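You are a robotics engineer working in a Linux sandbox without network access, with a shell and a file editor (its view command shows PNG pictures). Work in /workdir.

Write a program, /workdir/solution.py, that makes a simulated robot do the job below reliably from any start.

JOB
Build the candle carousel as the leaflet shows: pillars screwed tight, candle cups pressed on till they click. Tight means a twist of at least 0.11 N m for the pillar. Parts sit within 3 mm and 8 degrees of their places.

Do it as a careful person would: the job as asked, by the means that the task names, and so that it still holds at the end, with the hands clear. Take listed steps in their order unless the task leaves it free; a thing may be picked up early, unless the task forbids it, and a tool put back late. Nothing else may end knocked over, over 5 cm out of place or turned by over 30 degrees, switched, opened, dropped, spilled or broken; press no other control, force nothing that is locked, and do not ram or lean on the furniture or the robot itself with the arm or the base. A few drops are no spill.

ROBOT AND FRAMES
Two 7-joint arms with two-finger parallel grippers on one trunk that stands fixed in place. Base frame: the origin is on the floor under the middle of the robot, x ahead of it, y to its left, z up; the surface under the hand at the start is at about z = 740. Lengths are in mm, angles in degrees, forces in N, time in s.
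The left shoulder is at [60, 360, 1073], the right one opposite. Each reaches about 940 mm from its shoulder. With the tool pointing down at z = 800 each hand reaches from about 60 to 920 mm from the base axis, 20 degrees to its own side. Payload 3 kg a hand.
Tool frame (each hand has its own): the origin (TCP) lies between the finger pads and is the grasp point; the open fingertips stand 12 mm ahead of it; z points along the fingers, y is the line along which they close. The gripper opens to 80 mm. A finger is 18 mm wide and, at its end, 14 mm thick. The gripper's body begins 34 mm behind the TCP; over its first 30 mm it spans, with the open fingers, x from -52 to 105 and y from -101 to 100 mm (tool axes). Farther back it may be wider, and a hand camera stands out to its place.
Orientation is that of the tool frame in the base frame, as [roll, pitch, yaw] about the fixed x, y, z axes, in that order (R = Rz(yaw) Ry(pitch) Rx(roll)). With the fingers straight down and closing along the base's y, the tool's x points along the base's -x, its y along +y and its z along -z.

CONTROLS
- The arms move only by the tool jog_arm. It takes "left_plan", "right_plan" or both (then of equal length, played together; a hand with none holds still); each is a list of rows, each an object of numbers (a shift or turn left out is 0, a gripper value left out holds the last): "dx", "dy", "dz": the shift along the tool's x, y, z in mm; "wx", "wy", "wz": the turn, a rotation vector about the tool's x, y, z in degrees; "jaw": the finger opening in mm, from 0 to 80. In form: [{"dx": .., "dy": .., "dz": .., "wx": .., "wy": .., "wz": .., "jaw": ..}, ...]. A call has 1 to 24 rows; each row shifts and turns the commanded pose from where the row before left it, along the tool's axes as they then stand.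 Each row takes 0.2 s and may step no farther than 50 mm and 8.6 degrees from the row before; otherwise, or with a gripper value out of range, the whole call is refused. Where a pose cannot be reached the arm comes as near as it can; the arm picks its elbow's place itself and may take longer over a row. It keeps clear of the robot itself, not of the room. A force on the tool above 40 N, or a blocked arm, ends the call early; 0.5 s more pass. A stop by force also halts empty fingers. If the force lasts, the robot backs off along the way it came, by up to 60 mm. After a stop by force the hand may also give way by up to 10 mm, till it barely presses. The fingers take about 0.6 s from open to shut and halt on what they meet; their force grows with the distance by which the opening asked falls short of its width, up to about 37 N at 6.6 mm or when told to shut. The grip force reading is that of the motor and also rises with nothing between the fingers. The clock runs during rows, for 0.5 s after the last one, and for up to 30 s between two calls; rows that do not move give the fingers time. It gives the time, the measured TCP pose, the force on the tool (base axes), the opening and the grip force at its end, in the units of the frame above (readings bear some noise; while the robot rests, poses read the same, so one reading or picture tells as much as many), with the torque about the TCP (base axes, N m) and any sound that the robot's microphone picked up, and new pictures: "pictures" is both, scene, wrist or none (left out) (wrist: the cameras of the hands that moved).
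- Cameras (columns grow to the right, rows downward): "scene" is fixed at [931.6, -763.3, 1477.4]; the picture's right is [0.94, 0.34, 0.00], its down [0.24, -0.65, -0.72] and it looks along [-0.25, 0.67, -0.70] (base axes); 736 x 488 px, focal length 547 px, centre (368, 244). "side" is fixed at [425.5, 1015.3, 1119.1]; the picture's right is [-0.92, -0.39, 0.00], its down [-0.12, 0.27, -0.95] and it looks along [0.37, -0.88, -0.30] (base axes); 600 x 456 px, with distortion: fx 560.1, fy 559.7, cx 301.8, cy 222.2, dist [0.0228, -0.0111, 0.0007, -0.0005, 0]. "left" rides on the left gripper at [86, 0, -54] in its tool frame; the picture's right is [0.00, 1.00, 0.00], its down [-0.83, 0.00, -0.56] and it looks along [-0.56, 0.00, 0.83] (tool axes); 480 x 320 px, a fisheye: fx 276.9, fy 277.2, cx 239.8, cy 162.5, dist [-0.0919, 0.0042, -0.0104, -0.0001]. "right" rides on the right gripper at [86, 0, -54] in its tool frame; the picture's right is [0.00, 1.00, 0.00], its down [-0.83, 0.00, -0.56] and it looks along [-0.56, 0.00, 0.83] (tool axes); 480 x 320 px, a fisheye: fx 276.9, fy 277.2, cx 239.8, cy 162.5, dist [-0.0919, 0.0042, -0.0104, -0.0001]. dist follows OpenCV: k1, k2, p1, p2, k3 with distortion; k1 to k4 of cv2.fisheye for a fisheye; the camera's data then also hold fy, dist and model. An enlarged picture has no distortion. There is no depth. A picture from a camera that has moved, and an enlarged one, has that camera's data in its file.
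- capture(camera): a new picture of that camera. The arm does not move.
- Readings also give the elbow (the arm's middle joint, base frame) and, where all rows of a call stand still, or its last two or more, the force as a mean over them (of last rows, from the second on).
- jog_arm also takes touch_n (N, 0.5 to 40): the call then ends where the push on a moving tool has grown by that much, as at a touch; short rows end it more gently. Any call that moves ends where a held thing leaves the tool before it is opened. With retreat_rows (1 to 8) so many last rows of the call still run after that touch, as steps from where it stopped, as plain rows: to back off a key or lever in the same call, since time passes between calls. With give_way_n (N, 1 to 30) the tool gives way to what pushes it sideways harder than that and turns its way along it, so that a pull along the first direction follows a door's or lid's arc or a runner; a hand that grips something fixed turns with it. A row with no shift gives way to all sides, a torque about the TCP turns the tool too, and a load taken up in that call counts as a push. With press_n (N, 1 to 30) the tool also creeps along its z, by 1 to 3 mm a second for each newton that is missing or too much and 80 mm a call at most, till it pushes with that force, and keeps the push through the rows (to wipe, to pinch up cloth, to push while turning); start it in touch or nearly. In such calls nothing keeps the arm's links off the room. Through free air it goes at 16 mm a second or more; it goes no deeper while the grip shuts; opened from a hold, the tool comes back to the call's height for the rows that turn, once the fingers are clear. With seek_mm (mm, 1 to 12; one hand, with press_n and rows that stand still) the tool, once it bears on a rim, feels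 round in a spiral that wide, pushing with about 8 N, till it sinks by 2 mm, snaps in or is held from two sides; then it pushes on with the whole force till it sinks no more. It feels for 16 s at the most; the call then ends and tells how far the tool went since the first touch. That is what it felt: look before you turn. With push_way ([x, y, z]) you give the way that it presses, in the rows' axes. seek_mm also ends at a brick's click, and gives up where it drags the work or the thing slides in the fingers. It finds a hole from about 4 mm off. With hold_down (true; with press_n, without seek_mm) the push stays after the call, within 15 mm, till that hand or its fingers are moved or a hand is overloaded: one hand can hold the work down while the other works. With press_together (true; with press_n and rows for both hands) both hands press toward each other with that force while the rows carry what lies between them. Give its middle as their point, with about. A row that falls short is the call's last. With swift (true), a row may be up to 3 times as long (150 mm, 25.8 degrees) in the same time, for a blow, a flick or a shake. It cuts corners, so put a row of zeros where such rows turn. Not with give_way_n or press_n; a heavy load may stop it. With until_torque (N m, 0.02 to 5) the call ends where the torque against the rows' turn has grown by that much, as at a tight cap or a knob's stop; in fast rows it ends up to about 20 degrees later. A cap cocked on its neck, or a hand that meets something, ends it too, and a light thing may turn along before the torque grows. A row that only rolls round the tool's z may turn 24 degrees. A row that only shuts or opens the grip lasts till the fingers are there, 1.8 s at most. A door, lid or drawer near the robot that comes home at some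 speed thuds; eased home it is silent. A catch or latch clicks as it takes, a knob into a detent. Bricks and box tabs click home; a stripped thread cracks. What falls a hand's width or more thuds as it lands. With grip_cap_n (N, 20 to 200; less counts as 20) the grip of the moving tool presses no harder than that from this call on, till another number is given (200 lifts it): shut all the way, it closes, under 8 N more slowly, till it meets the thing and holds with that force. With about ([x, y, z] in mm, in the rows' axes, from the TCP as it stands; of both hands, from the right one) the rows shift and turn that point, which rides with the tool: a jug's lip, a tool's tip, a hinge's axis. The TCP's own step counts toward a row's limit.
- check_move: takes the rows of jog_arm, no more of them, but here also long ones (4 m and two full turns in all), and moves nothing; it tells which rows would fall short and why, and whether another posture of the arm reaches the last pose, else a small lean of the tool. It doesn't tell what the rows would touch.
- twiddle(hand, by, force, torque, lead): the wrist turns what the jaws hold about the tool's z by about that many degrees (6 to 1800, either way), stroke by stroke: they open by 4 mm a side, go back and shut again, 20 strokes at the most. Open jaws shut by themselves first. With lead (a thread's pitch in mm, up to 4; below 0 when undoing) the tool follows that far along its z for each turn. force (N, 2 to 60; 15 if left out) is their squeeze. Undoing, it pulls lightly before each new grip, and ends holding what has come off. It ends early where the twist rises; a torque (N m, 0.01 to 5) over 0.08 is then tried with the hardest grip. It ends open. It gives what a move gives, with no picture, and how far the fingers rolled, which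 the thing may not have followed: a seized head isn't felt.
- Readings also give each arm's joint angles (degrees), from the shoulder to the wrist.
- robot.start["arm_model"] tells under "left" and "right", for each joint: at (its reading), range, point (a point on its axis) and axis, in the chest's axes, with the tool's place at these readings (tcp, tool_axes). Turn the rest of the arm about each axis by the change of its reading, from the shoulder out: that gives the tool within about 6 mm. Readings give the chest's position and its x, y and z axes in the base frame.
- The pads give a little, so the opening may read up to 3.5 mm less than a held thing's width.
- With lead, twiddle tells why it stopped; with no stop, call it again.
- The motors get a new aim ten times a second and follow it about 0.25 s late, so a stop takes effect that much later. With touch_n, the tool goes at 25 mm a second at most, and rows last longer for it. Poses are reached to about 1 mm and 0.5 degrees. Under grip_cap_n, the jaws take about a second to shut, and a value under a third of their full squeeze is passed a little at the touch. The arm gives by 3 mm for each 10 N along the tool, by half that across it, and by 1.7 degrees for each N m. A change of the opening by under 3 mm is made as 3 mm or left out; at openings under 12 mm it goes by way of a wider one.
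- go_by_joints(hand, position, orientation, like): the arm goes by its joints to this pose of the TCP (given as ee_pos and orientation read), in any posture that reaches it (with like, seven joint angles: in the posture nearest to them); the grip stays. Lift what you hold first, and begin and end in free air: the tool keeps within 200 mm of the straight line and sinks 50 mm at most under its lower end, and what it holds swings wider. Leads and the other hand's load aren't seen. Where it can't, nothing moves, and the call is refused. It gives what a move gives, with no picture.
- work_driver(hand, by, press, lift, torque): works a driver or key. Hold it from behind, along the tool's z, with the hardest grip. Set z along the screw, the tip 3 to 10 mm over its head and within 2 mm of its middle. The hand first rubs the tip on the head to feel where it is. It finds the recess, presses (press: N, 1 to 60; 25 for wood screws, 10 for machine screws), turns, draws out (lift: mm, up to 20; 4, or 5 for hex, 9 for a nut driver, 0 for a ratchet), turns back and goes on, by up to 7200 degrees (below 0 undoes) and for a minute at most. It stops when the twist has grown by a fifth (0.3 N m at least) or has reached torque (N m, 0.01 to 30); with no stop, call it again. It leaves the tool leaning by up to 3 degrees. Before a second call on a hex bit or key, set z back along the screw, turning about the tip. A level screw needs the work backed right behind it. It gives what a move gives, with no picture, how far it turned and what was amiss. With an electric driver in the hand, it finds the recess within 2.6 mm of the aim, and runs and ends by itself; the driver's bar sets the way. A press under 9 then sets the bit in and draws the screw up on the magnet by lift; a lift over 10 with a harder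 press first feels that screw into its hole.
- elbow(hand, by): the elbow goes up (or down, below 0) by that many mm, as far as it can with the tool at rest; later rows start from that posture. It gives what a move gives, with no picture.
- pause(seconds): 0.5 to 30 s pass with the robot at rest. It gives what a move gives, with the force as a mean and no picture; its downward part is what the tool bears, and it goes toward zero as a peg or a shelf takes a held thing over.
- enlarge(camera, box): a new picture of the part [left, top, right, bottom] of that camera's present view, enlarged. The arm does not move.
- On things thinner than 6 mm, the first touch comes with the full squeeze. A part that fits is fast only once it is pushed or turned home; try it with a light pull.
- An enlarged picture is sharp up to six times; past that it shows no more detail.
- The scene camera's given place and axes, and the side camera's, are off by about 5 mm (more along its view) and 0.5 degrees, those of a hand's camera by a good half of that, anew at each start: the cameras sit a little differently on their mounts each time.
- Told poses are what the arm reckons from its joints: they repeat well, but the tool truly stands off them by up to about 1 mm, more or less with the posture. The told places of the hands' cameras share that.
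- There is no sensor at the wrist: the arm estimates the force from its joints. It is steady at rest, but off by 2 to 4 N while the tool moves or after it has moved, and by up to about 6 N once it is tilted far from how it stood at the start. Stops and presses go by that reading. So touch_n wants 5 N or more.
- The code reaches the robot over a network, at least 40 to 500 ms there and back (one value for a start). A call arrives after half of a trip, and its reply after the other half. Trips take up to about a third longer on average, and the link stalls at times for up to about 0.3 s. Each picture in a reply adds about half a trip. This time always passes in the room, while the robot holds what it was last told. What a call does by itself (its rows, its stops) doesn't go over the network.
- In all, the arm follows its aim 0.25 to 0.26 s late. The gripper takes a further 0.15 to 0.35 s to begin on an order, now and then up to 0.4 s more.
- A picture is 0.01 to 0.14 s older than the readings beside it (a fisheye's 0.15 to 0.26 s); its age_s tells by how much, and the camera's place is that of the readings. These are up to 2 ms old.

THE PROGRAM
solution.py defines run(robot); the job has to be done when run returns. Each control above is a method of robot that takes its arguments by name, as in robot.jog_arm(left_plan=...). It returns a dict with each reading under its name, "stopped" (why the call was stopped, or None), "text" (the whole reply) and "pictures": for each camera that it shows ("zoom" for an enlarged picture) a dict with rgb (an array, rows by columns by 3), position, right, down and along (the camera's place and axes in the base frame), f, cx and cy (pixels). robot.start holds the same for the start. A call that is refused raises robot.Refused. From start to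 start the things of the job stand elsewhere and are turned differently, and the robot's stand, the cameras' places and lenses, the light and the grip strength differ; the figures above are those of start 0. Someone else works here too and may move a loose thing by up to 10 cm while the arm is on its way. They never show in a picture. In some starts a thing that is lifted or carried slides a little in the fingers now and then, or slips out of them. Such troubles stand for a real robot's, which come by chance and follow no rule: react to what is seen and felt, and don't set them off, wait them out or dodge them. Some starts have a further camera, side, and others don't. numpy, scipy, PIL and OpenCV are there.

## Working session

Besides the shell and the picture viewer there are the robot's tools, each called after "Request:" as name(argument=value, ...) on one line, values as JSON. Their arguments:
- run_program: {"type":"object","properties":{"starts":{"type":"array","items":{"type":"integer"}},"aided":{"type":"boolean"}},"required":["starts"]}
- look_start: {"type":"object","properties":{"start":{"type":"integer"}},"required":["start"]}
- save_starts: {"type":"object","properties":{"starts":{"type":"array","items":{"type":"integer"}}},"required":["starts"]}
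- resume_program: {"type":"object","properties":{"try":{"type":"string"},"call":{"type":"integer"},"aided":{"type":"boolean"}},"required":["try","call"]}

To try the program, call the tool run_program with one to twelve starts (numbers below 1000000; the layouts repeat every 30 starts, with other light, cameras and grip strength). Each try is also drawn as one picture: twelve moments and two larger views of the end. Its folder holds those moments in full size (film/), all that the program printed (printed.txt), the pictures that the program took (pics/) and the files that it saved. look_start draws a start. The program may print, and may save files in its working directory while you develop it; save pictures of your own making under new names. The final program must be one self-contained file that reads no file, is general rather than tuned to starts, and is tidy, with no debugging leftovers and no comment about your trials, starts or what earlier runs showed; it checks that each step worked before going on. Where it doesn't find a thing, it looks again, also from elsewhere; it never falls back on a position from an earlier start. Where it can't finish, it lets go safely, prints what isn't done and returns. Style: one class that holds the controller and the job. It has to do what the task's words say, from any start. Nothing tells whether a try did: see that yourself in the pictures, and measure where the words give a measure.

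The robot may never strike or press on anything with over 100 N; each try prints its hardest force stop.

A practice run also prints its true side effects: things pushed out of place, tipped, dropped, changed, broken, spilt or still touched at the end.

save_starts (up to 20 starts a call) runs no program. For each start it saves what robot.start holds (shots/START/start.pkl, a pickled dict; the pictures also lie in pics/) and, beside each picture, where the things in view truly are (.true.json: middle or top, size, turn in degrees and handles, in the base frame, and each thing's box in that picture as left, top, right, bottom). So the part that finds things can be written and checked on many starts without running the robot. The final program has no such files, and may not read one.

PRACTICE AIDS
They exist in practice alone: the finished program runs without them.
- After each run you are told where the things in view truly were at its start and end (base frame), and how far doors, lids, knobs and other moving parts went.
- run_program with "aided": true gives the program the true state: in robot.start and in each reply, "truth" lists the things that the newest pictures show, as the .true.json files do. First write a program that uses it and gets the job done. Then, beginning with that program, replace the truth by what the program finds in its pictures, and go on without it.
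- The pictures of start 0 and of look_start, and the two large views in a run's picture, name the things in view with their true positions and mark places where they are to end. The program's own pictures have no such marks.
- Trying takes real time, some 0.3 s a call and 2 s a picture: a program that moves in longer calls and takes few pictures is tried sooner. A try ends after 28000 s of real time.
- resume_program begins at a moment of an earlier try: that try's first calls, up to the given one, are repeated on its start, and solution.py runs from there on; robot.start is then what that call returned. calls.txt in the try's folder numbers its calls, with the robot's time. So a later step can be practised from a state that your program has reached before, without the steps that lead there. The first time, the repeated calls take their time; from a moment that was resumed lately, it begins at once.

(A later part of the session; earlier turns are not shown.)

```bash
cd /workdir; cat > /tmp/t.py <<'E'
import json,glob
for i in range(30):
    seen={}
    for f in glob.glob(f'shots/{i}/pics/*.true.json'):
        for t in json.load(open(f))['things']:
            seen[(t['name'],tuple(t['centre']))]=t
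    out=[]
    for (n,c),t in sorted(seen.items()):
        if n=='red candle' : continue
        out.append(f"{n.replace('carousel ','').replace(' figure','').replace('candle ','')}({c[0]:.0f},{c[1]:.0f},{t['yaw']:.0f})")
    print(i,' '.join(out), set(t['foot_top_z'][0] for t in seen.values()))
sz={}
for i in range(30):
    for f in glob.glob(f'shots/{i}/pics/*.true.json'):
        for t in json.load(open(f))['things']:
            sz.setdefault(t['name'],set()).add(tuple(t['size']))
print(sz)
E
python3 /tmp/t.py
```

```text
0 cup(579,-253,61) cup(620,-188,42) cup(697,-230,150) base(673,-16,176) platter(708,209,103) crossbeam(650,417,-113) dog(706,-363,32) doghouse(859,-418,158) fan wheel(837,426,-32) fir tree(706,-300,-66) pillar(773,-422,-4) pillar(776,-372,-4) {740.0, 748.0}
1 cup(628,44,-145) cup(641,-455,-16) cup(922,-233,150) base(790,4,-95) platter(689,190,-90) crossbeam(615,252,-90) dog(623,-60,1) doghouse(670,-357,108) fan wheel(821,369,-9) fir tree(779,-467,161) pillar(818,-387,-3) pillar(820,-337,-3) {740.0, 748.0}
2 cup(649,-398,14) cup(671,-207,168) cup(672,-309,-112) base(760,82,179) platter(628,297,-57) crossbeam(658,494,-53) dog(820,-154,-148) doghouse(633,-151,141) fan wheel(845,345,-169) fir tree(606,-273,-24) pillar(749,-308,-2) pillar(751,-258,-2) {740.0, 748.0}
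3 cup(585,185,-167) cup(594,-77,11) cup(676,-97,-66) base(737,87,-88) platter(652,346,18) crossbeam(651,572,96) dog(668,-257,-21) doghouse(912,-233,-167) fan wheel(849,314,-82) fir tree(678,-186,17) pillar(798,-285,1) pillar(799,-335,1) {740.0, 748.0}
4 cup(603,-596,127) cup(700,-376,156) cup(891,-410,25) base(731,-112,-99) platter(739,101,-104) crossbeam(648,268,113) dog(587,-285,-75) doghouse(669,-287,150) fan wheel(799,290,-85) fir tree(674,-544,154) pillar(781,-501,1) pillar(782,-551,1) {740.0, 748.0}
5 cup(586,-200,120) cup(604,-319,150) cup(695,-323,60) base(774,-19,-92) platter(631,201,-100) crossbeam(630,368,119) dog(579,89,102) doghouse(804,-493,-56) fan wheel(820,280,119) fir tree(874,-285,-13) pillar(789,-402,0) pillar(789,-352,0) {740.0, 748.0}
6 cup(658,-299,113) cup(665,-472,-103) cup(675,-417,-134) base(776,-111,86) platter(622,143,-13) crossbeam(633,329,97) dog(890,-276,-140) doghouse(651,-541,-76) fan wheel(888,304,-127) fir tree(906,-495,-20) pillar(790,-446,2) pillar(791,-496,2) {740.0, 748.0}
7 cup(609,8,31) cup(629,-421,123) cup(656,-202,51) base(783,49,2) platter(591,177,-6) crossbeam(714,353,66) dog(892,-99,-102) doghouse(629,-97,152) fan wheel(919,315,135) fir tree(610,-368,-10) pillar(795,-296,2) pillar(797,-346,2) {740.0, 748.0}
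8 cup(643,-183,75) cup(699,-165,45) cup(799,-467,139) base(774,17,-97) platter(852,212,-2) crossbeam(626,481,-107) dog(891,-254,67) doghouse(619,-128,-47) fan wheel(789,382,0) fir tree(612,-316,-167) pillar(794,-383,-2) pillar(796,-333,-2) {740.0, 748.0}
9 cup(567,-219,155) cup(615,-390,111) cup(623,-166,-174) base(708,-8,-91) platter(767,181,-2) crossbeam(627,372,108) dog(563,129,152) doghouse(634,-290,-11) fan wheel(898,426,129) fir tree(883,-288,71) pillar(789,-409,-1) pillar(790,-359,-1) {740.0, 748.0}
10 cup(618,-454,-18) cup(726,-407,-128) cup(760,-198,143) base(756,-41,-91) platter(824,160,-179) crossbeam(597,333,-91) dog(651,-311,-12) doghouse(671,101,7) fan wheel(750,419,62) fir tree(581,-204,155) pillar(842,-484,-9) pillar(849,-434,-9) {740.0, 748.0}
11 cup(568,34,-8) cup(689,-264,162) cup(724,-176,-162) base(757,4,-86) platter(618,226,-85) crossbeam(667,401,-149) dog(652,-194,3) doghouse(584,-85,82) fan wheel(782,237,86) fir tree(933,-189,146) pillar(807,-343,2) pillar(809,-393,2) {740.0, 748.0}
12 cup(779,-598,-31) cup(829,-329,111) cup(853,-525,-109) base(775,-87,91) platter(607,99,-85) crossbeam(647,306,-64) dog(620,-216,-108) doghouse(679,-365,-89) fan wheel(852,295,53) fir tree(612,-459,-154) pillar(737,-469,-4) pillar(741,-419,-4) {740.0, 748.0}
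13 cup(631,-471,82) cup(647,-238,-82) cup(653,-306,172) base(780,-9,166) platter(677,217,-87) crossbeam(729,476,-68) dog(578,-103,-97) doghouse(597,-268,106) fan wheel(916,382,-144) fir tree(914,-361,-84) pillar(719,-411,-9) pillar(726,-362,-9) {740.0, 748.0}
14 cup(556,-10,-37) cup(824,-91,94) cup(871,-164,-64) base(737,98,82) platter(605,334,-5) crossbeam(651,582,-96) dog(682,-217,-19) doghouse(579,-84,-20) fan wheel(811,429,70) fir tree(621,-130,118) pillar(743,-327,-4) pillar(747,-278,-4) {740.0, 748.0}
15 cup(575,-112,49) cup(593,-255,61) cup(736,-444,-87) base(784,35,-90) platter(620,276,-102) crossbeam(668,457,-95) dog(636,-431,-86) doghouse(619,94,-4) fan wheel(941,341,43) fir tree(698,-250,-82) pillar(772,-348,-1) pillar(773,-298,-1) {740.0, 748.0}
16 cup(584,-116,-78) cup(600,-219,-12) cup(699,-512,-24) base(772,0,-97) platter(670,204,0) crossbeam(696,375,78) dog(677,-345,-93) doghouse(636,-155,-103) fan wheel(862,344,-56) fir tree(857,-486,-5) pillar(738,-387,-19) pillar(755,-340,-19) {740.0, 748.0}
17 cup(571,86,96) cup(627,-413,-155) cup(852,-293,-86) base(761,9,-81) platter(660,205,92) crossbeam(638,364,-63) dog(629,-219,34) doghouse(688,-257,5) fan wheel(866,400,73) fir tree(679,-495,31) pillar(789,-402,0) pillar(789,-352,0) {740.0, 748.0}
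18 cup(557,121,45) cup(600,-26,-45) cup(654,-486,-74) base(783,-7,-100) platter(708,204,-104) crossbeam(588,387,73) dog(862,-210,104) doghouse(671,-196,103) fan wheel(875,385,-82) fir tree(679,-362,-10) pillar(790,-348,7) pillar(797,-398,7) {740.0, 748.0}
19 cup(594,170,-169) cup(666,-152,120) cup(816,-192,-8) base(744,100,-90) platter(630,292,-83) crossbeam(765,555,167) dog(887,112,5) doghouse(897,-313,-105) fan wheel(815,338,178) fir tree(954,-377,-37) pillar(729,-349,-3) pillar(732,-299,-3) {740.0, 748.0}
20 cup(704,-344,23) cup(709,-169,-117) cup(817,-465,-61) base(730,-10,-90) platter(677,244,-107) crossbeam(607,471,-85) dog(650,-362,-130) doghouse(692,-234,-31) fan wheel(752,443,164) fir tree(912,-110,-45) pillar(789,-335,3) pillar(791,-385,3) {740.0, 748.0}
21 cup(615,-134,-56) cup(850,-109,42) cup(871,-1,96) base(695,109,-85) platter(608,328,-161) crossbeam(684,595,18) dog(604,-337,-122) doghouse(677,-318,-84) fan wheel(830,408,84) fir tree(779,-422,-86) pillar(779,-233,4) pillar(782,-283,4) {740.0, 748.0}
22 cup(564,32,74) cup(691,-509,-175) cup(723,-192,-173) base(744,-1,-88) platter(604,208,-124) crossbeam(606,504,77) dog(885,-167,-117) doghouse(625,-409,-2) fan wheel(855,376,7) fir tree(916,-387,144) pillar(797,-394,0) pillar(797,-344,0) {740.0, 748.0}
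23 cup(600,-263,-91) cup(684,-371,111) cup(829,-315,0) base(753,46,-13) platter(636,274,6) crossbeam(668,497,62) dog(878,-132,-66) doghouse(644,-123,4) fan wheel(819,283,0) fir tree(625,-308,-166) pillar(755,-303,2) pillar(756,-353,2) {740.0, 748.0}
24 cup(579,-156,0) cup(716,-337,29) cup(852,-300,105) base(744,-50,-90) platter(730,134,-1) crossbeam(681,324,79) dog(665,-237,62) doghouse(850,-240,11) fan wheel(951,291,-105) fir tree(627,-343,50) pillar(782,-446,0) pillar(782,-396,0) {740.0, 748.0}
25 cup(605,28,-92) cup(633,-79,63) cup(757,-511,-148) base(825,20,-2) platter(622,126,-108) crossbeam(624,402,-77) dog(645,-435,31) doghouse(635,-382,109) fan wheel(816,341,69) fir tree(873,-287,-28) pillar(780,-358,7) pillar(786,-407,7) {740.0, 748.0}
26 cup(559,-82,-148) cup(708,-329,-54) cup(759,-388,-121) base(719,139,-88) platter(604,353,48) crossbeam(616,567,-123) dog(569,-247,144) doghouse(727,-231,-172) fan wheel(829,454,-107) fir tree(697,-117,40) pillar(802,-300,-20) pillar(820,-253,-20) {740.0, 748.0}
27 cup(583,40,152) cup(618,-468,-40) cup(646,-165,-161) base(744,0,-90) platter(685,182,99) crossbeam(660,414,115) dog(573,98,77) doghouse(812,-353,-88) fan wheel(853,363,178) fir tree(830,-202,8) pillar(744,-360,3) pillar(747,-410,3) {740.0, 748.0}
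28 cup(609,-65,70) cup(684,-199,51) cup(859,-353,-103) base(783,-10,-101) platter(654,190,-95) crossbeam(642,390,-120) dog(850,-423,46) doghouse(591,-202,12) fan wheel(907,385,-134) fir tree(628,-446,177) pillar(777,-353,4) pillar(781,-403,4) {740.0, 748.0}
29 cup(623,-390,-147) cup(645,-229,-138) cup(714,-266,-145) base(782,-63,-87) platter(605,152,144) crossbeam(617,328,85) dog(870,-237,-86) doghouse(690,-416,-169) fan wheel(792,257,-94) fir tree(599,-285,-40) pillar(789,-452,0) pillar(789,-402,0) {740.0, 748.0}
{'carousel base': {(220.0, 220.0, 43.0)}, 'carousel platter': {(100.0, 100.0, 170.0)}, 'dog figure': {(26.0, 22.0, 47.0)}, 'doghouse figure': {(26.0, 22.0, 44.0)}, 'fir tree figure': {(24.0, 24.0, 52.0)}, 'crossbeam': {(170.0, 22.0, 12.0)}, 'fan wheel': {(170.0, 170.0, 50.0)}, 'red candle': {(13.0, 13.0, 76.0)}, 'pillar': {(22.0, 22.0, 143.0)}, 'candle cup': {(30.0, 30.0, 28.0)}}
```

```bash
cd /workdir; cat > solution.py <<'E'
import numpy as np
def run(robot):
    print(robot.start.keys())
    for box in ([390,0,670,310],[440,10,560,130],[490,50,610,170],[545,95,665,215],[560,110,660,190],[390,70,510,200],[470,140,600,290]):
        r=robot.enlarge(camera='scene',box=box)
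        print({k:(v if k!='rgb' else v.shape) for k,v in r['pictures']['zoom'].items()}, r.get('time_s'))
    for box in ([230,180,390,320],[380,270,560,470],[240,110,360,210],[230,340,430,470]):
        r=robot.enlarge(camera='scene',box=box)
    print(r['text'])
    r=robot.enlarge(camera='left',box=[100,0,260,120])
    print(r['text'])
    print({k:(v if k!='rgb' else v.shape) for k,v in r['pictures']['zoom'].items()}, r.get('time_s'))
    print(r.keys())
E
```

```text
(no output)
```

Request:
run_program(starts=[3], aided=true)

```text
start 3: the program ran to its end; ended at 4 s after 12 calls; force stops 0; side effects: none; picture: runs/003_start3/film.png
truly, at the start (base frame, mm): carousel base middle [737.0, 87.0, 761.0], turned -88.0 degrees; carousel platter middle [652.0, 346.0, 825.0], turned 18.0 degrees; dog figure middle [668.0, -257.0, 763.0], turned -21.0 degrees; doghouse figure middle [912.0, -233.0, 762.0], turned -167.0 degrees; fir tree figure middle [678.0, -186.0, 766.0], turned 17.0 degrees; crossbeam middle [651.0, 572.0, 746.0], turned 96.0 degrees; fan wheel middle [849.0, 314.0, 765.0], turned -82.0 degrees; red candle middle [795.0, -111.0, 786.0], turned -89.0 degrees; red candle middle [796.0, -153.0, 786.0], turned -89.0 degrees; red candle middle [796.0, -195.0, 786.0], turned -89.0 degrees; red candle middle [797.0, -237.0, 786.0], turned -89.0 degrees; pillar middle [798.0, -285.0, 819.0], turned 1.0 degrees; pillar middle [799.0, -335.0, 819.0], turned 1.0 degrees; candle cup middle [594.0, -77.0, 754.0], turned 11.0 degrees; candle cup middle [585.0, 185.0, 754.0], turned -167.0 degrees; candle cup middle [676.0, -97.0, 754.0], turned -66.0 degrees
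truly, at the end (base frame, mm): carousel base middle [737.0, 87.0, 761.0], turned -88.0 degrees; carousel platter middle [652.0, 346.0, 825.0], turned 18.0 degrees; dog figure middle [668.0, -257.0, 763.0], turned -21.0 degrees; doghouse figure middle [912.0, -233.0, 762.0], turned -167.0 degrees; fir tree figure middle [678.0, -186.0, 766.0], turned 17.0 degrees; crossbeam middle [651.0, 572.0, 746.0], turned 96.0 degrees; fan wheel middle [849.0, 314.0, 765.0], turned -82.0 degrees; red candle middle [795.0, -111.0, 786.0], turned -89.0 degrees; red candle middle [796.0, -153.0, 786.0], turned -89.0 degrees; red candle middle [796.0, -195.0, 786.0], turned -89.0 degrees; red candle middle [797.0, -237.0, 786.0], turned -89.0 degrees; pillar middle [798.0, -285.0, 819.0], turned 1.0 degrees; pillar middle [799.0, -335.0, 819.0], turned 1.0 degrees; candle cup middle [594.0, -77.0, 754.0], turned 11.0 degrees; candle cup middle [585.0, 185.0, 754.0], turned -167.0 degrees; candle cup middle [676.0, -97.0, 754.0], turned -66.0 degrees
, 'right_orientation', 'right_wrist_force', 'right_moment', 'right_opening', 'right_grip_force', 'right_joint angles', 'right_elbow', 'chest position', 'chest axes', 'truth', 'pictures', 'arm_model'])
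{'position': array([ 428.1, -569.2, 1515. ]), 'right': array([ 0.8468, -0.5319,  0.    ]), 'down': array([-0.386 , -0.6145, -0.688 ]), 'along': array([ 0.366 ,  0.5826, -0.7257]), 'f': 1036.0, 'cx': 156.7, 'cy': 384.1, 'age_s': 0.048, 'rgb': (488, 736, 3)} None
{'position': array([ 428.1, -569.2, 1515. ]), 'right': array([ 0.8468, -0.5319,  0.    ]), 'down': array([-0.386 , -0.6145, -0.688 ]), 'along': array([ 0.366 ,  0.5826, -0.7257]), 'f': 2676.2, 'cx': -168.8, 'cy': 951.6, 'age_s': 0.048, 'rgb': (488, 736, 3)} None
{'position': array([ 428.1, -569.2, 1515. ]), 'right': array([ 0.8468, -0.5319,  0.    ]), 'down': array([-0.386 , -0.6145, -0.688 ]), 'along': array([ 0.366 ,  0.5826, -0.7257]), 'f': 2676.2, 'cx': -372.1, 'cy': 788.9, 'age_s': 0.024, 'rgb': (488, 736, 3)} None
{'position': array([ 428.1, -569.2, 1515. ]), 'right': array([ 0.8468, -0.5319,  0.    ]), 'down': array([-0.386 , -0.6145, -0.688 ]), 'along': array([ 0.366 ,  0.5826, -0.7257]), 'f': 2676.2, 'cx': -595.8, 'cy': 605.9, 'age_s': 0.023, 'rgb': (488, 736, 3)} None
{'position': array([ 428.1, -569.2, 1515. ]), 'right': array([ 0.8468, -0.5319,  0.    ]), 'down': array([-0.386 , -0.6145, -0.688 ]), 'along': array([ 0.366 ,  0.5826, -0.7257]), 'f': 4014.4, 'cx': -1108.2, 'cy': 817.4, 'age_s': 0.023, 'rgb': (488, 736, 3)} None
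{'position': array([ 428.1, -569.2, 1515. ]), 'right': array([ 0.8468, -0.5319,  0.    ]), 'down': array([-0.386 , -0.6145, -0.688 ]), 'along': array([ 0.366 ,  0.5826, -0.7257]), 'f': 2470.4, 'cx': 60.2, 'cy': 653.2, 'age_s': 0.032, 'rgb': (488, 736, 3)} None
{'position': array([ 428.1, -569.2, 1515. ]), 'right': array([ 0.8468, -0.5319,  0.    ]), 'down': array([-0.386 , -0.6145, -0.688 ]), 'along': array([ 0.366 ,  0.5826, -0.7257]), 'f': 2141.0, 'cx': -175.3, 'cy': 338.3, 'age_s': 0.042, 'rgb': (488, 736, 3)} None
3.68 times; it has an f, cx and cy of its own
2.18 times; it has an f, cx and cy of its own
{'position': array([ 441.7,  191. , 1127.1]), 'right': array([ 2.e-04,  1.e+00, -3.e-04]), 'down': array([0.8275, 0.    , 0.5615]), 'along': array([ 5.615e-01, -4.000e-04, -8.275e-01]), 'f': 603.5, 'cx': 427.5, 'cy': 535.0, 'age_s': 0.233, 'rgb': (480, 480, 3)} None
dict_keys(['stopped', 'text', '2.18 times; it has an f, cx and cy of its own', 'truth', 'pictures'])
```

```bash
cd /workdir; ls -R runs/003_start3; cat runs/003_start3/calls.txt; head -c 1500 runs/003_start3/printed.txt
```

```text
runs/003_start3:
calls.txt
film
film.png
pics
printed.txt
solution.py

runs/003_start3/film:
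00_0s.png
01_0s.png
02_0s.png
03_0s.png
04_0s.png
05_0s.png
06_4s.png
07_4s.png
08_4s.png
09_4s.png
10_4s.png
11_4s.png

runs/003_start3/pics:
000_left.json
000_left.png
000_right.json
000_right.png
000_scene.json
000_scene.png
000_side.json
000_side.png
001_zoom.json
001_zoom.png
002_zoom.json
002_zoom.png
003_zoom.json
003_zoom.png
004_zoom.json
004_zoom.png
005_zoom.json
005_zoom.png
006_zoom.json
006_zoom.png
007_zoom.json
007_zoom.png
008_zoom.json
008_zoom.png
009_zoom.json
009_zoom.png
010_zoom.json
010_zoom.png
011_zoom.json
011_zoom.png
012_zoom.json
012_zoom.png
1 0.2 s enlarge
2 0.5 s enlarge
3 0.8 s enlarge
4 1.1 s enlarge
5 1.4 s enlarge
6 1.7 s enlarge
7 2.0 s enlarge
8 2.4 s enlarge
9 2.6 s enlarge
10 3.0 s enlarge
11 3.3 s enlarge
12 3.6 s enlarge
dict_keys(['stopped', 'text', 'time_s', 'left_ee_pos', 'left_orientation', 'left_wrist_force', 'left_moment', 'left_opening', 'left_grip_force', 'left_joint angles', 'left_elbow', 'right_ee_pos', 'right_orientation', 'right_wrist_force', 'right_moment', 'right_opening', 'right_grip_force', 'right_joint angles', 'right_elbow', 'chest position', 'chest axes', 'truth', 'pictures', 'arm_model'])
{'position': array([ 428.1, -569.2, 1515. ]), 'right': array([ 0.8468, -0.5319,  0.    ]), 'down': array([-0.386 , -0.6145, -0.688 ]), 'along': array([ 0.366 ,  0.5826, -0.7257]), 'f': 1036.0, 'cx': 156.7, 'cy': 384.1, 'age_s': 0.048, 'rgb': (488, 736, 3)} None
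{'position': array([ 428.1, -569.2, 1515. ]), 'right': array([ 0.8468, -0.5319,  0.    ]), 'down': array([-0.386 , -0.6145, -0.688 ]), 'along': array([ 0.366 ,  0.5826, -0.7257]), 'f': 2676.2, 'cx': -168.8, 'cy': 951.6, 'age_s': 0.048, 'rgb': (488, 736, 3)} None
{'position': array([ 428.1, -569.2, 1515. ]), 'right': array([ 0.8468, -0.5319,  0.    ]), 'down': array([-0.386 , -0.6145, -0.688 ]), 'along': array([ 0.366 ,  0.5826, -0.7257]), 'f': 2676.2, 'cx': -372.1, 'cy': 788.9, 'age_s': 0.024, 'rgb': (488, 736, 3)} None
{'position': array([ 428.1, -569.2, 1515. ]), 'right': array([ 0.8468, -0.5319,  0.    ]), 'down': array([-0.386 , -0.6145, -0.688 ]), 'along': array([ 0.366 ,  0.5826, -0.7257]), 'f': 2676.2, 'cx': -595.8, 'cy': 605.9, 'age_s': 0.023, 'rgb': (488, 736, 3)} None
{'position': array([ 428.1, -569.2, 1515. ]), 'right':
```

View /workdir/runs/003_start3/pics/001_zoom.png

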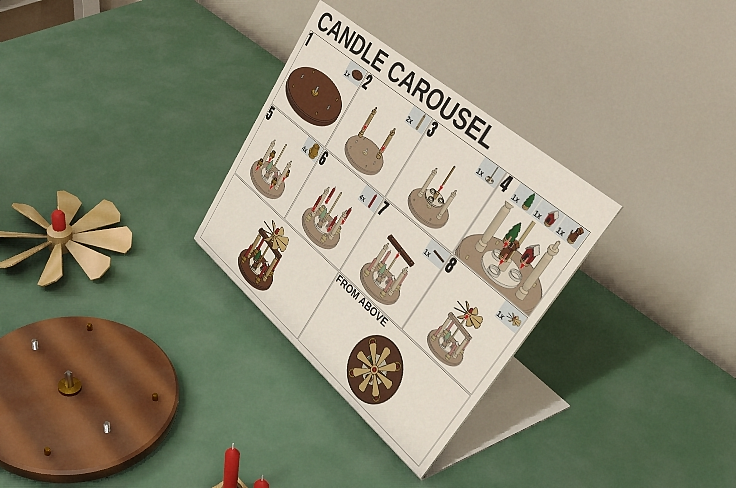

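```bash
cd /workdir; cat > mont.py <<'E'
import sys, numpy as np
from PIL import Image, ImageDraw
out=sys.argv[1]; cols=int(sys.argv[2]); sc=float(sys.argv[3]); fs=sys.argv[4:]
ims=[Image.open(f).convert('RGB') for f in fs]
ims=[i.resize((int(i.width*sc),int(i.height*sc)),Image.LANCZOS) if sc!=1 else i for i in ims]
w=max(i.width for i in ims);h=max(i.height for i in ims)
rows=(len(ims)+cols-1)//cols
M=Image.new('RGB',(w*cols,h*rows))
for k,i in enumerate(ims):
    ImageDraw.Draw(i).text((3,3),'/'.join(fs[k].split('/')[-3:]).replace('/pics','').replace('.png',''),fill=(255,255,0))
    M.paste(i,(k%cols*w,k//cols*h))
M.save(out)
E
python3 mont.py /tmp/a.png 2 1 runs/003_start3/pics/00[2-7]_zoom.png;python3 mont.py /tmp/b.png 2 1 runs/003_start3/pics/00[89]_zoom.png runs/003_start3/pics/01[01]_zoom.png
```

```text
(no output)
```

View /tmp/a.png

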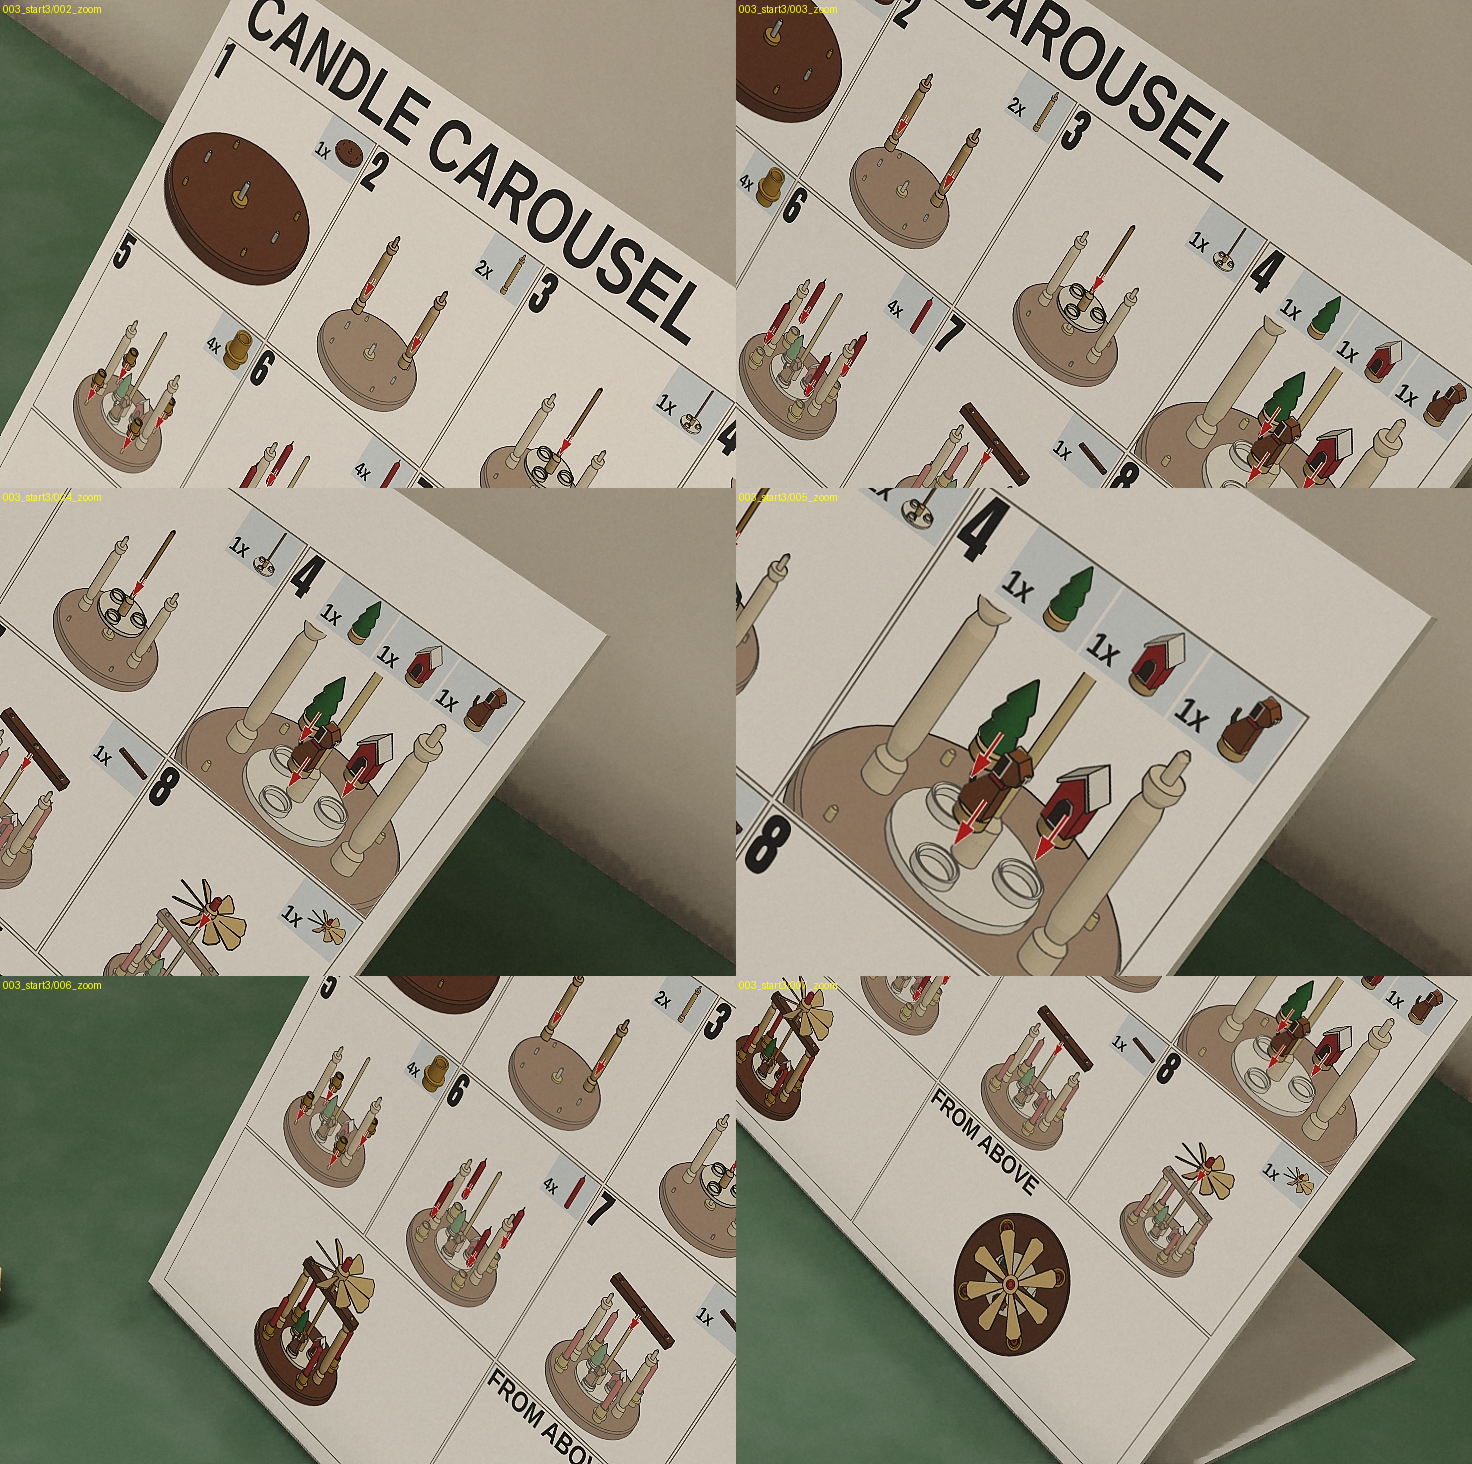

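View /tmp/b.png

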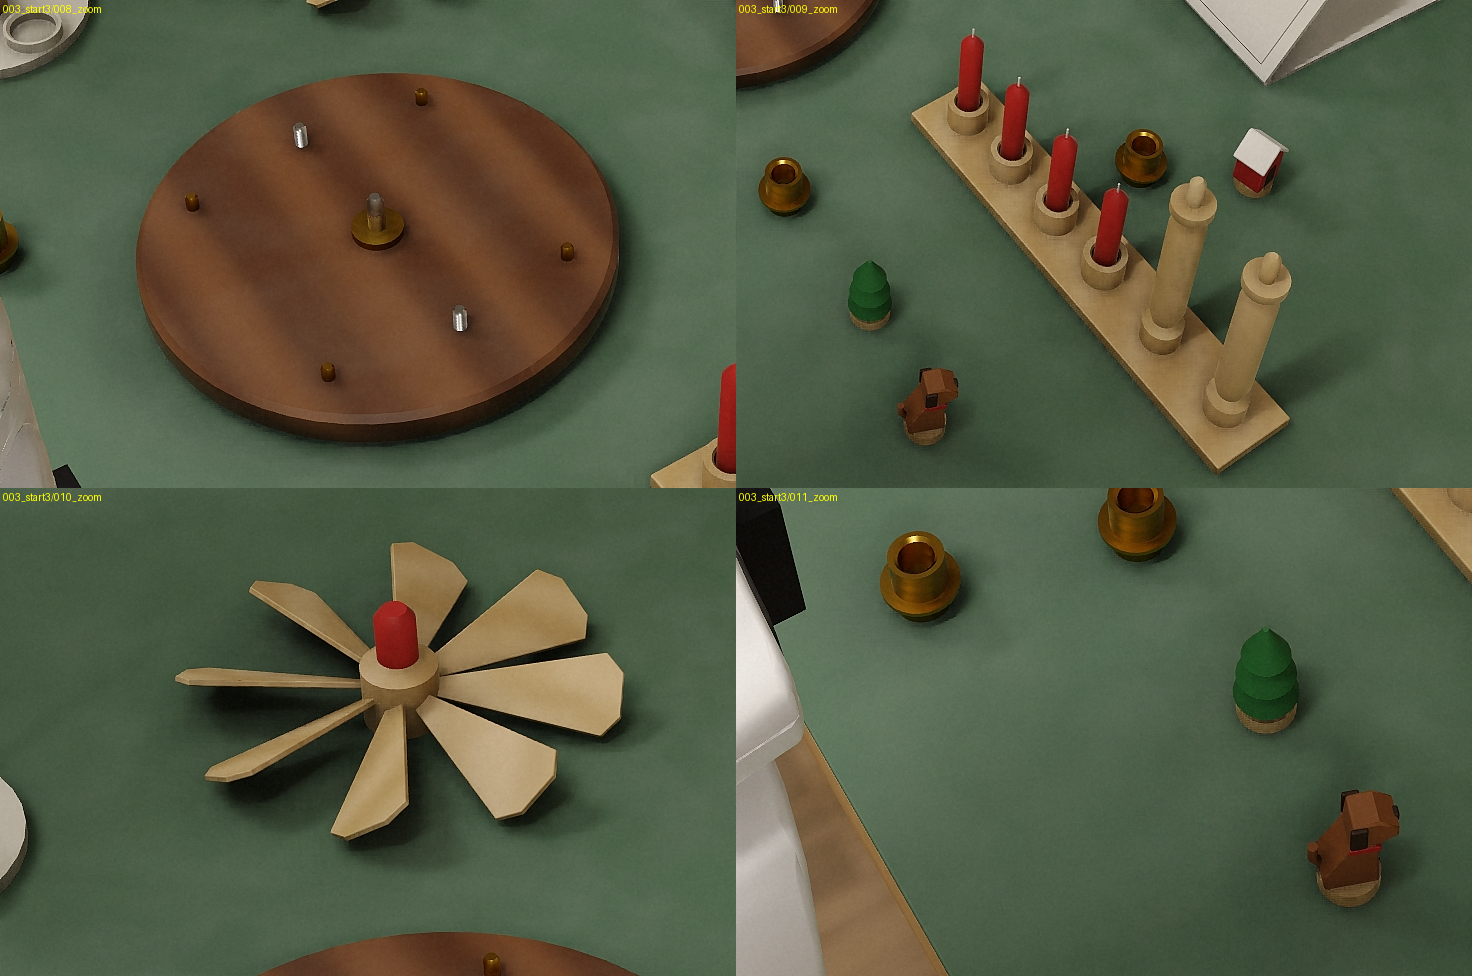

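```bash
cd /workdir; cat > xlib.py <<'E'
import numpy as np
from scipy.spatial.transform import Rotation as Rot, Slerp
def tool(az,tilt=0):
    """az: direction of tool x (camera side) in plan; tilt: fingers lean toward az"""
    a,t=np.radians([az,tilt]); h=np.array([np.cos(a),np.sin(a),0]); up=np.array([0,0,1.])
    z=h*np.sin(t)-up*np.cos(t); x=h*np.cos(t)+up*np.sin(t)
    return np.column_stack([x,np.cross(z,x),z])
class X:
    def __init__(s,robot):
        s.r=robot; s.st=dict(robot.start); s.n=0
    def upd(s,r,what=''):
        s.st.update(r); s.n+=1
        if r.get('stopped'): print('  STOP',what,r['stopped'])
        return r
    def pose(s,h):
        return np.array(s.st[h+'_ee_pos'],float),Rot.from_euler('xyz',s.st[h+'_orientation'],degrees=True).as_matrix()
    def rows(s,h,wps,step=40,turn=8):
        p,R=s.pose(h); out=[]
        for q,Q in wps:
            q=np.array(q,float); Q=R if Q is None else Q
            rv=Rot.from_matrix(R.T@Q).as_rotvec(degrees=True)
            n=int(max(1,np.ceil(np.linalg.norm(q-p)/step),np.ceil(np.linalg.norm(rv)/turn)))
            d=(q-p)/n
            for i in range(n):
                l=R.T@d; out.append(dict(dx=l[0],dy=l[1],dz=l[2],wx=rv[0]/n,wy=rv[1]/n,wz=rv[2]/n))
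                R=R@Rot.from_rotvec(rv/n,degrees=True).as_matrix()
            p=q
        return [{k:float(v) for k,v in r.items()} for r in out]
    def go(s,h,p,R=None,jaw=None,step=40,via=(),**kw):
        rows=s.rows(h,list(via)+[(p,R)],step)
        if jaw is not None: rows[0]['jaw']=jaw
        for i in range(0,len(rows),24):
            r=s.upd(s.r.jog_arm(**{h+'_plan':rows[i:i+24]},**kw),'go')
            if r['stopped']: break
        q,Q=s.pose(h)
        print('go',h,np.round(p,1),'err',np.round(q-p,1),None if R is None else np.round(Rot.from_matrix(Q@R.T).as_rotvec(degrees=True),2),'F',s.st[h+'_wrist_force'],'M',s.st[h+'_moment'],'j',s.st[h+'_joint angles'],'t',s.st['time_s'])
        return r
    def jaw(s,h,w,**kw):
        r=s.upd(s.r.jog_arm(**{h+'_plan':[dict(jaw=w)]},**kw))
        print('jaw',h,w,s.st[h+'_opening'],s.st[h+'_grip_force'],'F',s.st[h+'_wrist_force'])
        return r
    def cap(s,c): return s.upd(s.r.capture(camera=c))['pictures'][c]
    def zoom(s,c,box): return s.r.enlarge(camera=c,box=[int(round(b)) for b in box])['pictures']['zoom']
    def things(s,n): return [t for t in s.truth if t['name']==n]
    def cam(s,h):
        p,R=s.pose(h)
        c=dict(s.r.start['pictures'][h]); c['position']=p+R@[86.2,0,-54.3]
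        c['right']=R@[0,1,0]; c['down']=R@[-.8274,0,-.5617]; c['along']=R@[-.5617,0,.8274]
        return c
    def zoom_at(s,c,P,half):
        cam=s.cam(c) if c in('left','right') else s.r.start['pictures'][c]
        u,v=project(cam,np.array([P],float))[0]
        H,W=cam['rgb'].shape[:2]
        u=np.clip(u,half,W-half);v=np.clip(v,half,H-half)
        return s.zoom(c,[u-half,v-half,u+half,v+half])
def project(c,P):
    d=np.asarray(P,float)-c['position']; x,y,z=d@c['right'],d@c['down'],d@c['along']
    if c.get('model')=='fisheye':
        r=np.hypot(x,y)+1e-9; th=np.arctan2(r,z); k=c['dist']
        g=th*(1+k[0]*th**2+k[1]*th**4+k[2]*th**6+k[3]*th**8)/r
        a,b=x*g,y*g
    else: a,b=x/z,y/z
    return np.stack([c['cx']+c['f']*a,c['cy']+c.get('fy',c['f'])*b],-1)
E
cat > e1.py <<'E'
def run(robot):
    x=X(robot); x.truth=robot.start['truth']
    print(type(x.truth), x.truth if not isinstance(x.truth,list) else x.truth[:2])
    # hand shape, seen from the scene camera
    x.go('left',[450,500,1100],tool(180))
    for az in (180,148,103,58,13,-32):
        x.go('right',[600,-60,1000],tool(az))
        x.zoom_at('scene',[600,-60,1060],130)
    x.go('right',[600,-60,1000],tool(90))
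    x.go('right',[700,0,1050],tool(180,-10))
    x.cap('right')
    x.go('right',[760,-50,1020],tool(180,-15))
    x.cap('right')
    for box in ([140,110,340,310],):
        x.zoom('right',box)
    print(x.st['text'])
E
cat xlib.py e1.py > solution.py
```

```text
(no output)
```

Request:
run_program(starts=[3], aided=true)

```text
start 3: the program ran to its end; ended at 24 s after 19 calls; force stops 0; side effects: none; picture: runs/004_start3/film.png
truly, at the start (base frame, mm): carousel base middle [737.0, 87.0, 761.0], turned -88.0 degrees; carousel platter middle [652.0, 346.0, 825.0], turned 18.0 degrees; dog figure middle [668.0, -257.0, 763.0], turned -21.0 degrees; doghouse figure middle [912.0, -233.0, 762.0], turned -167.0 degrees; fir tree figure middle [678.0, -186.0, 766.0], turned 17.0 degrees; crossbeam middle [651.0, 572.0, 746.0], turned 96.0 degrees; fan wheel middle [849.0, 314.0, 765.0], turned -82.0 degrees; red candle middle [795.0, -111.0, 786.0], turned -89.0 degrees; red candle middle [796.0, -153.0, 786.0], turned -89.0 degrees; red candle middle [796.0, -195.0, 786.0], turned -89.0 degrees; red candle middle [797.0, -237.0, 786.0], turned -89.0 degrees; pillar middle [798.0, -285.0, 819.0], turned 1.0 degrees; pillar middle [799.0, -335.0, 819.0], turned 1.0 degrees; candle cup middle [594.0, -77.0, 754.0], turned 11.0 degrees; candle cup middle [585.0, 185.0, 754.0], turned -167.0 degrees; candle cup middle [676.0, -97.0, 754.0], turned -66.0 degrees
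truly, at the end (base frame, mm): carousel base middle [737.0, 87.0, 761.0], turned -88.0 degrees; carousel platter middle [652.0, 346.0, 825.0], turned 18.0 degrees; dog figure middle [668.0, -257.0, 763.0], turned -21.0 degrees; doghouse figure middle [912.0, -233.0, 762.0], turned -167.0 degrees; fir tree figure middle [678.0, -186.0, 766.0], turned 17.0 degrees; crossbeam middle [651.0, 572.0, 746.0], turned 96.0 degrees; fan wheel middle [849.0, 314.0, 765.0], turned -82.0 degrees; red candle middle [795.0, -111.0, 786.0], turned -89.0 degrees; red candle middle [796.0, -153.0, 786.0], turned -89.0 degrees; red candle middle [796.0, -195.0, 786.0], turned -89.0 degrees; red candle middle [797.0, -237.0, 786.0], turned -89.0 degrees; pillar middle [798.0, -285.0, 819.0], turned 1.0 degrees; pillar middle [799.0, -335.0, 819.0], turned 1.0 degrees; candle cup middle [594.0, -77.0, 754.0], turned 11.0 degrees; candle cup middle [585.0, 185.0, 754.0], turned -167.0 degrees; candle cup middle [676.0, -97.0, 754.0], turned -66.0 degrees
<class 'list'> [{'name': 'carousel base', 'centre': [737.0, 87.0, 761.0], 'size': [220.0, 220.0, 43.0], 'yaw': -88.0, 'tilt': 0, 'foot_top_z': [740.0, 783.0]}, {'name': 'carousel platter', 'centre': [652.0, 346.0, 825.0], 'size': [100.0, 100.0, 170.0], 'yaw': 18.0, 'tilt': 0, 'foot_top_z': [740.0, 910.0]}]
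go left [ 450  500 1100] err [ 0.6 -1.2 -0.3] [ 0. -0.  0.] F [-0.2, 1.0, -0.5] M [-0.03, 0.09, 0.17] j [-1.0, -25.7, -16.8, 139.5, -7.9, 65.5, -12.9] t 3.1
go right [ 600  -60 1000] err [-0.5 -0.2  0.2] [-0.2  0.2  0. ] F [-0.6, 0.4, -0.6] M [0.2, -0.03, 0.08] j [13.8, 16.6, 16.5, 108.0, -5.6, 56.4, 32.8] t 5.2
go right [ 600  -60 1000] err [ 0.8 -0.2 -0.1] [ 0.25 -0.16  0.  ] F [-0.5, 0.2, -0.2] M [-0.05, 0.18, -0.01] j [17.2, 16.2, 12.7, 108.4, -4.1, 55.5, 63.7] t 7.2
go right [ 600  -60 1000] err [0.  0.4 0.2] [ 0.07 -0.29  0.  ] F [0.1, 1.2, 1.3] M [-0.01, 0.05, 0.08] j [22.1, 15.9, 7.5, 108.5, -2.6, 55.5, 107.8] t 9.4
go right [ 600  -60 1000] err [ 0.1 -1.   0.3] [-0.1   0.41 -0.  ] F [-0.9, 1.0, 1.0] M [-0.07, -0.08, 0.04] j [93.4, 52.2, -82.3, 104.2, 53.9, 75.8, 118.6] t 12.6
go right [ 600  -60 1000] err [-1.4  0.1  0.2] [-2.00e-02  2.30e-01  3.58e+01] F [0.3, 0.7, 0.0] M [0.08, 0.09, 0.14] j [89.0, 94.5, -109.6, 102.2, 90.3, 110.3, 118.8] t 15.0
go right [ 600  -60 1000] err [-1.3  0.1  0.1] [ 0.18  0.25 80.8 ] F [0.5, 0.7, 0.0] M [0.08, 0.1, 0.14] j [88.9, 94.5, -109.6, 102.1, 90.2, 110.3, 118.8] t 16.2
go right [ 600  -60 1000] err [ 0.3 -0.1 -0.5] [0.1 0.  0.4] F [0.7, -0.3, 1.5] M [0.2, 0.05, 0.11] j [92.7, 80.0, -99.8, 102.5, 78.2, 97.2, 78.3] t 18.4
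go right [ 700    0 1050] err [ 0.7  0.8 -0.5] [-0.3   0.2  -0.05] F [-0.1, 0.1, 0.5] M [0.12, 0.04, -0.1] j [78.2, 75.0, -95.4, 76.3, 76.2, 88.8, 0.2] t 21.6
go right [ 760  -50 1020] err [-0.8  0.5  0.6] [0.1  0.   0.03] F [-0.6, 1.6, 0.0] M [-0.14, 0.03, -0.15] j [71.5, 78.3, -93.4, 75.2, 80.8, 81.3, -4.7] t 23.3
taken
```

```bash
cd /workdir; ls runs/004_start3/pics/*.png; python3 mont.py /tmp/a.png 2 1 runs/004_start3/pics/*zoom.png runs/004_start3/pics/0[01][1-9]_right.png
```

```text
runs/004_start3/pics/000_left.png
runs/004_start3/pics/000_right.png
runs/004_start3/pics/000_scene.png
runs/004_start3/pics/000_side.png
runs/004_start3/pics/004_zoom.png
runs/004_start3/pics/006_zoom.png
runs/004_start3/pics/008_zoom.png
runs/004_start3/pics/011_zoom.png
runs/004_start3/pics/013_zoom.png
runs/004_start3/pics/015_zoom.png
runs/004_start3/pics/019_right.png
runs/004_start3/pics/021_right.png
runs/004_start3/pics/023_zoom.png
```

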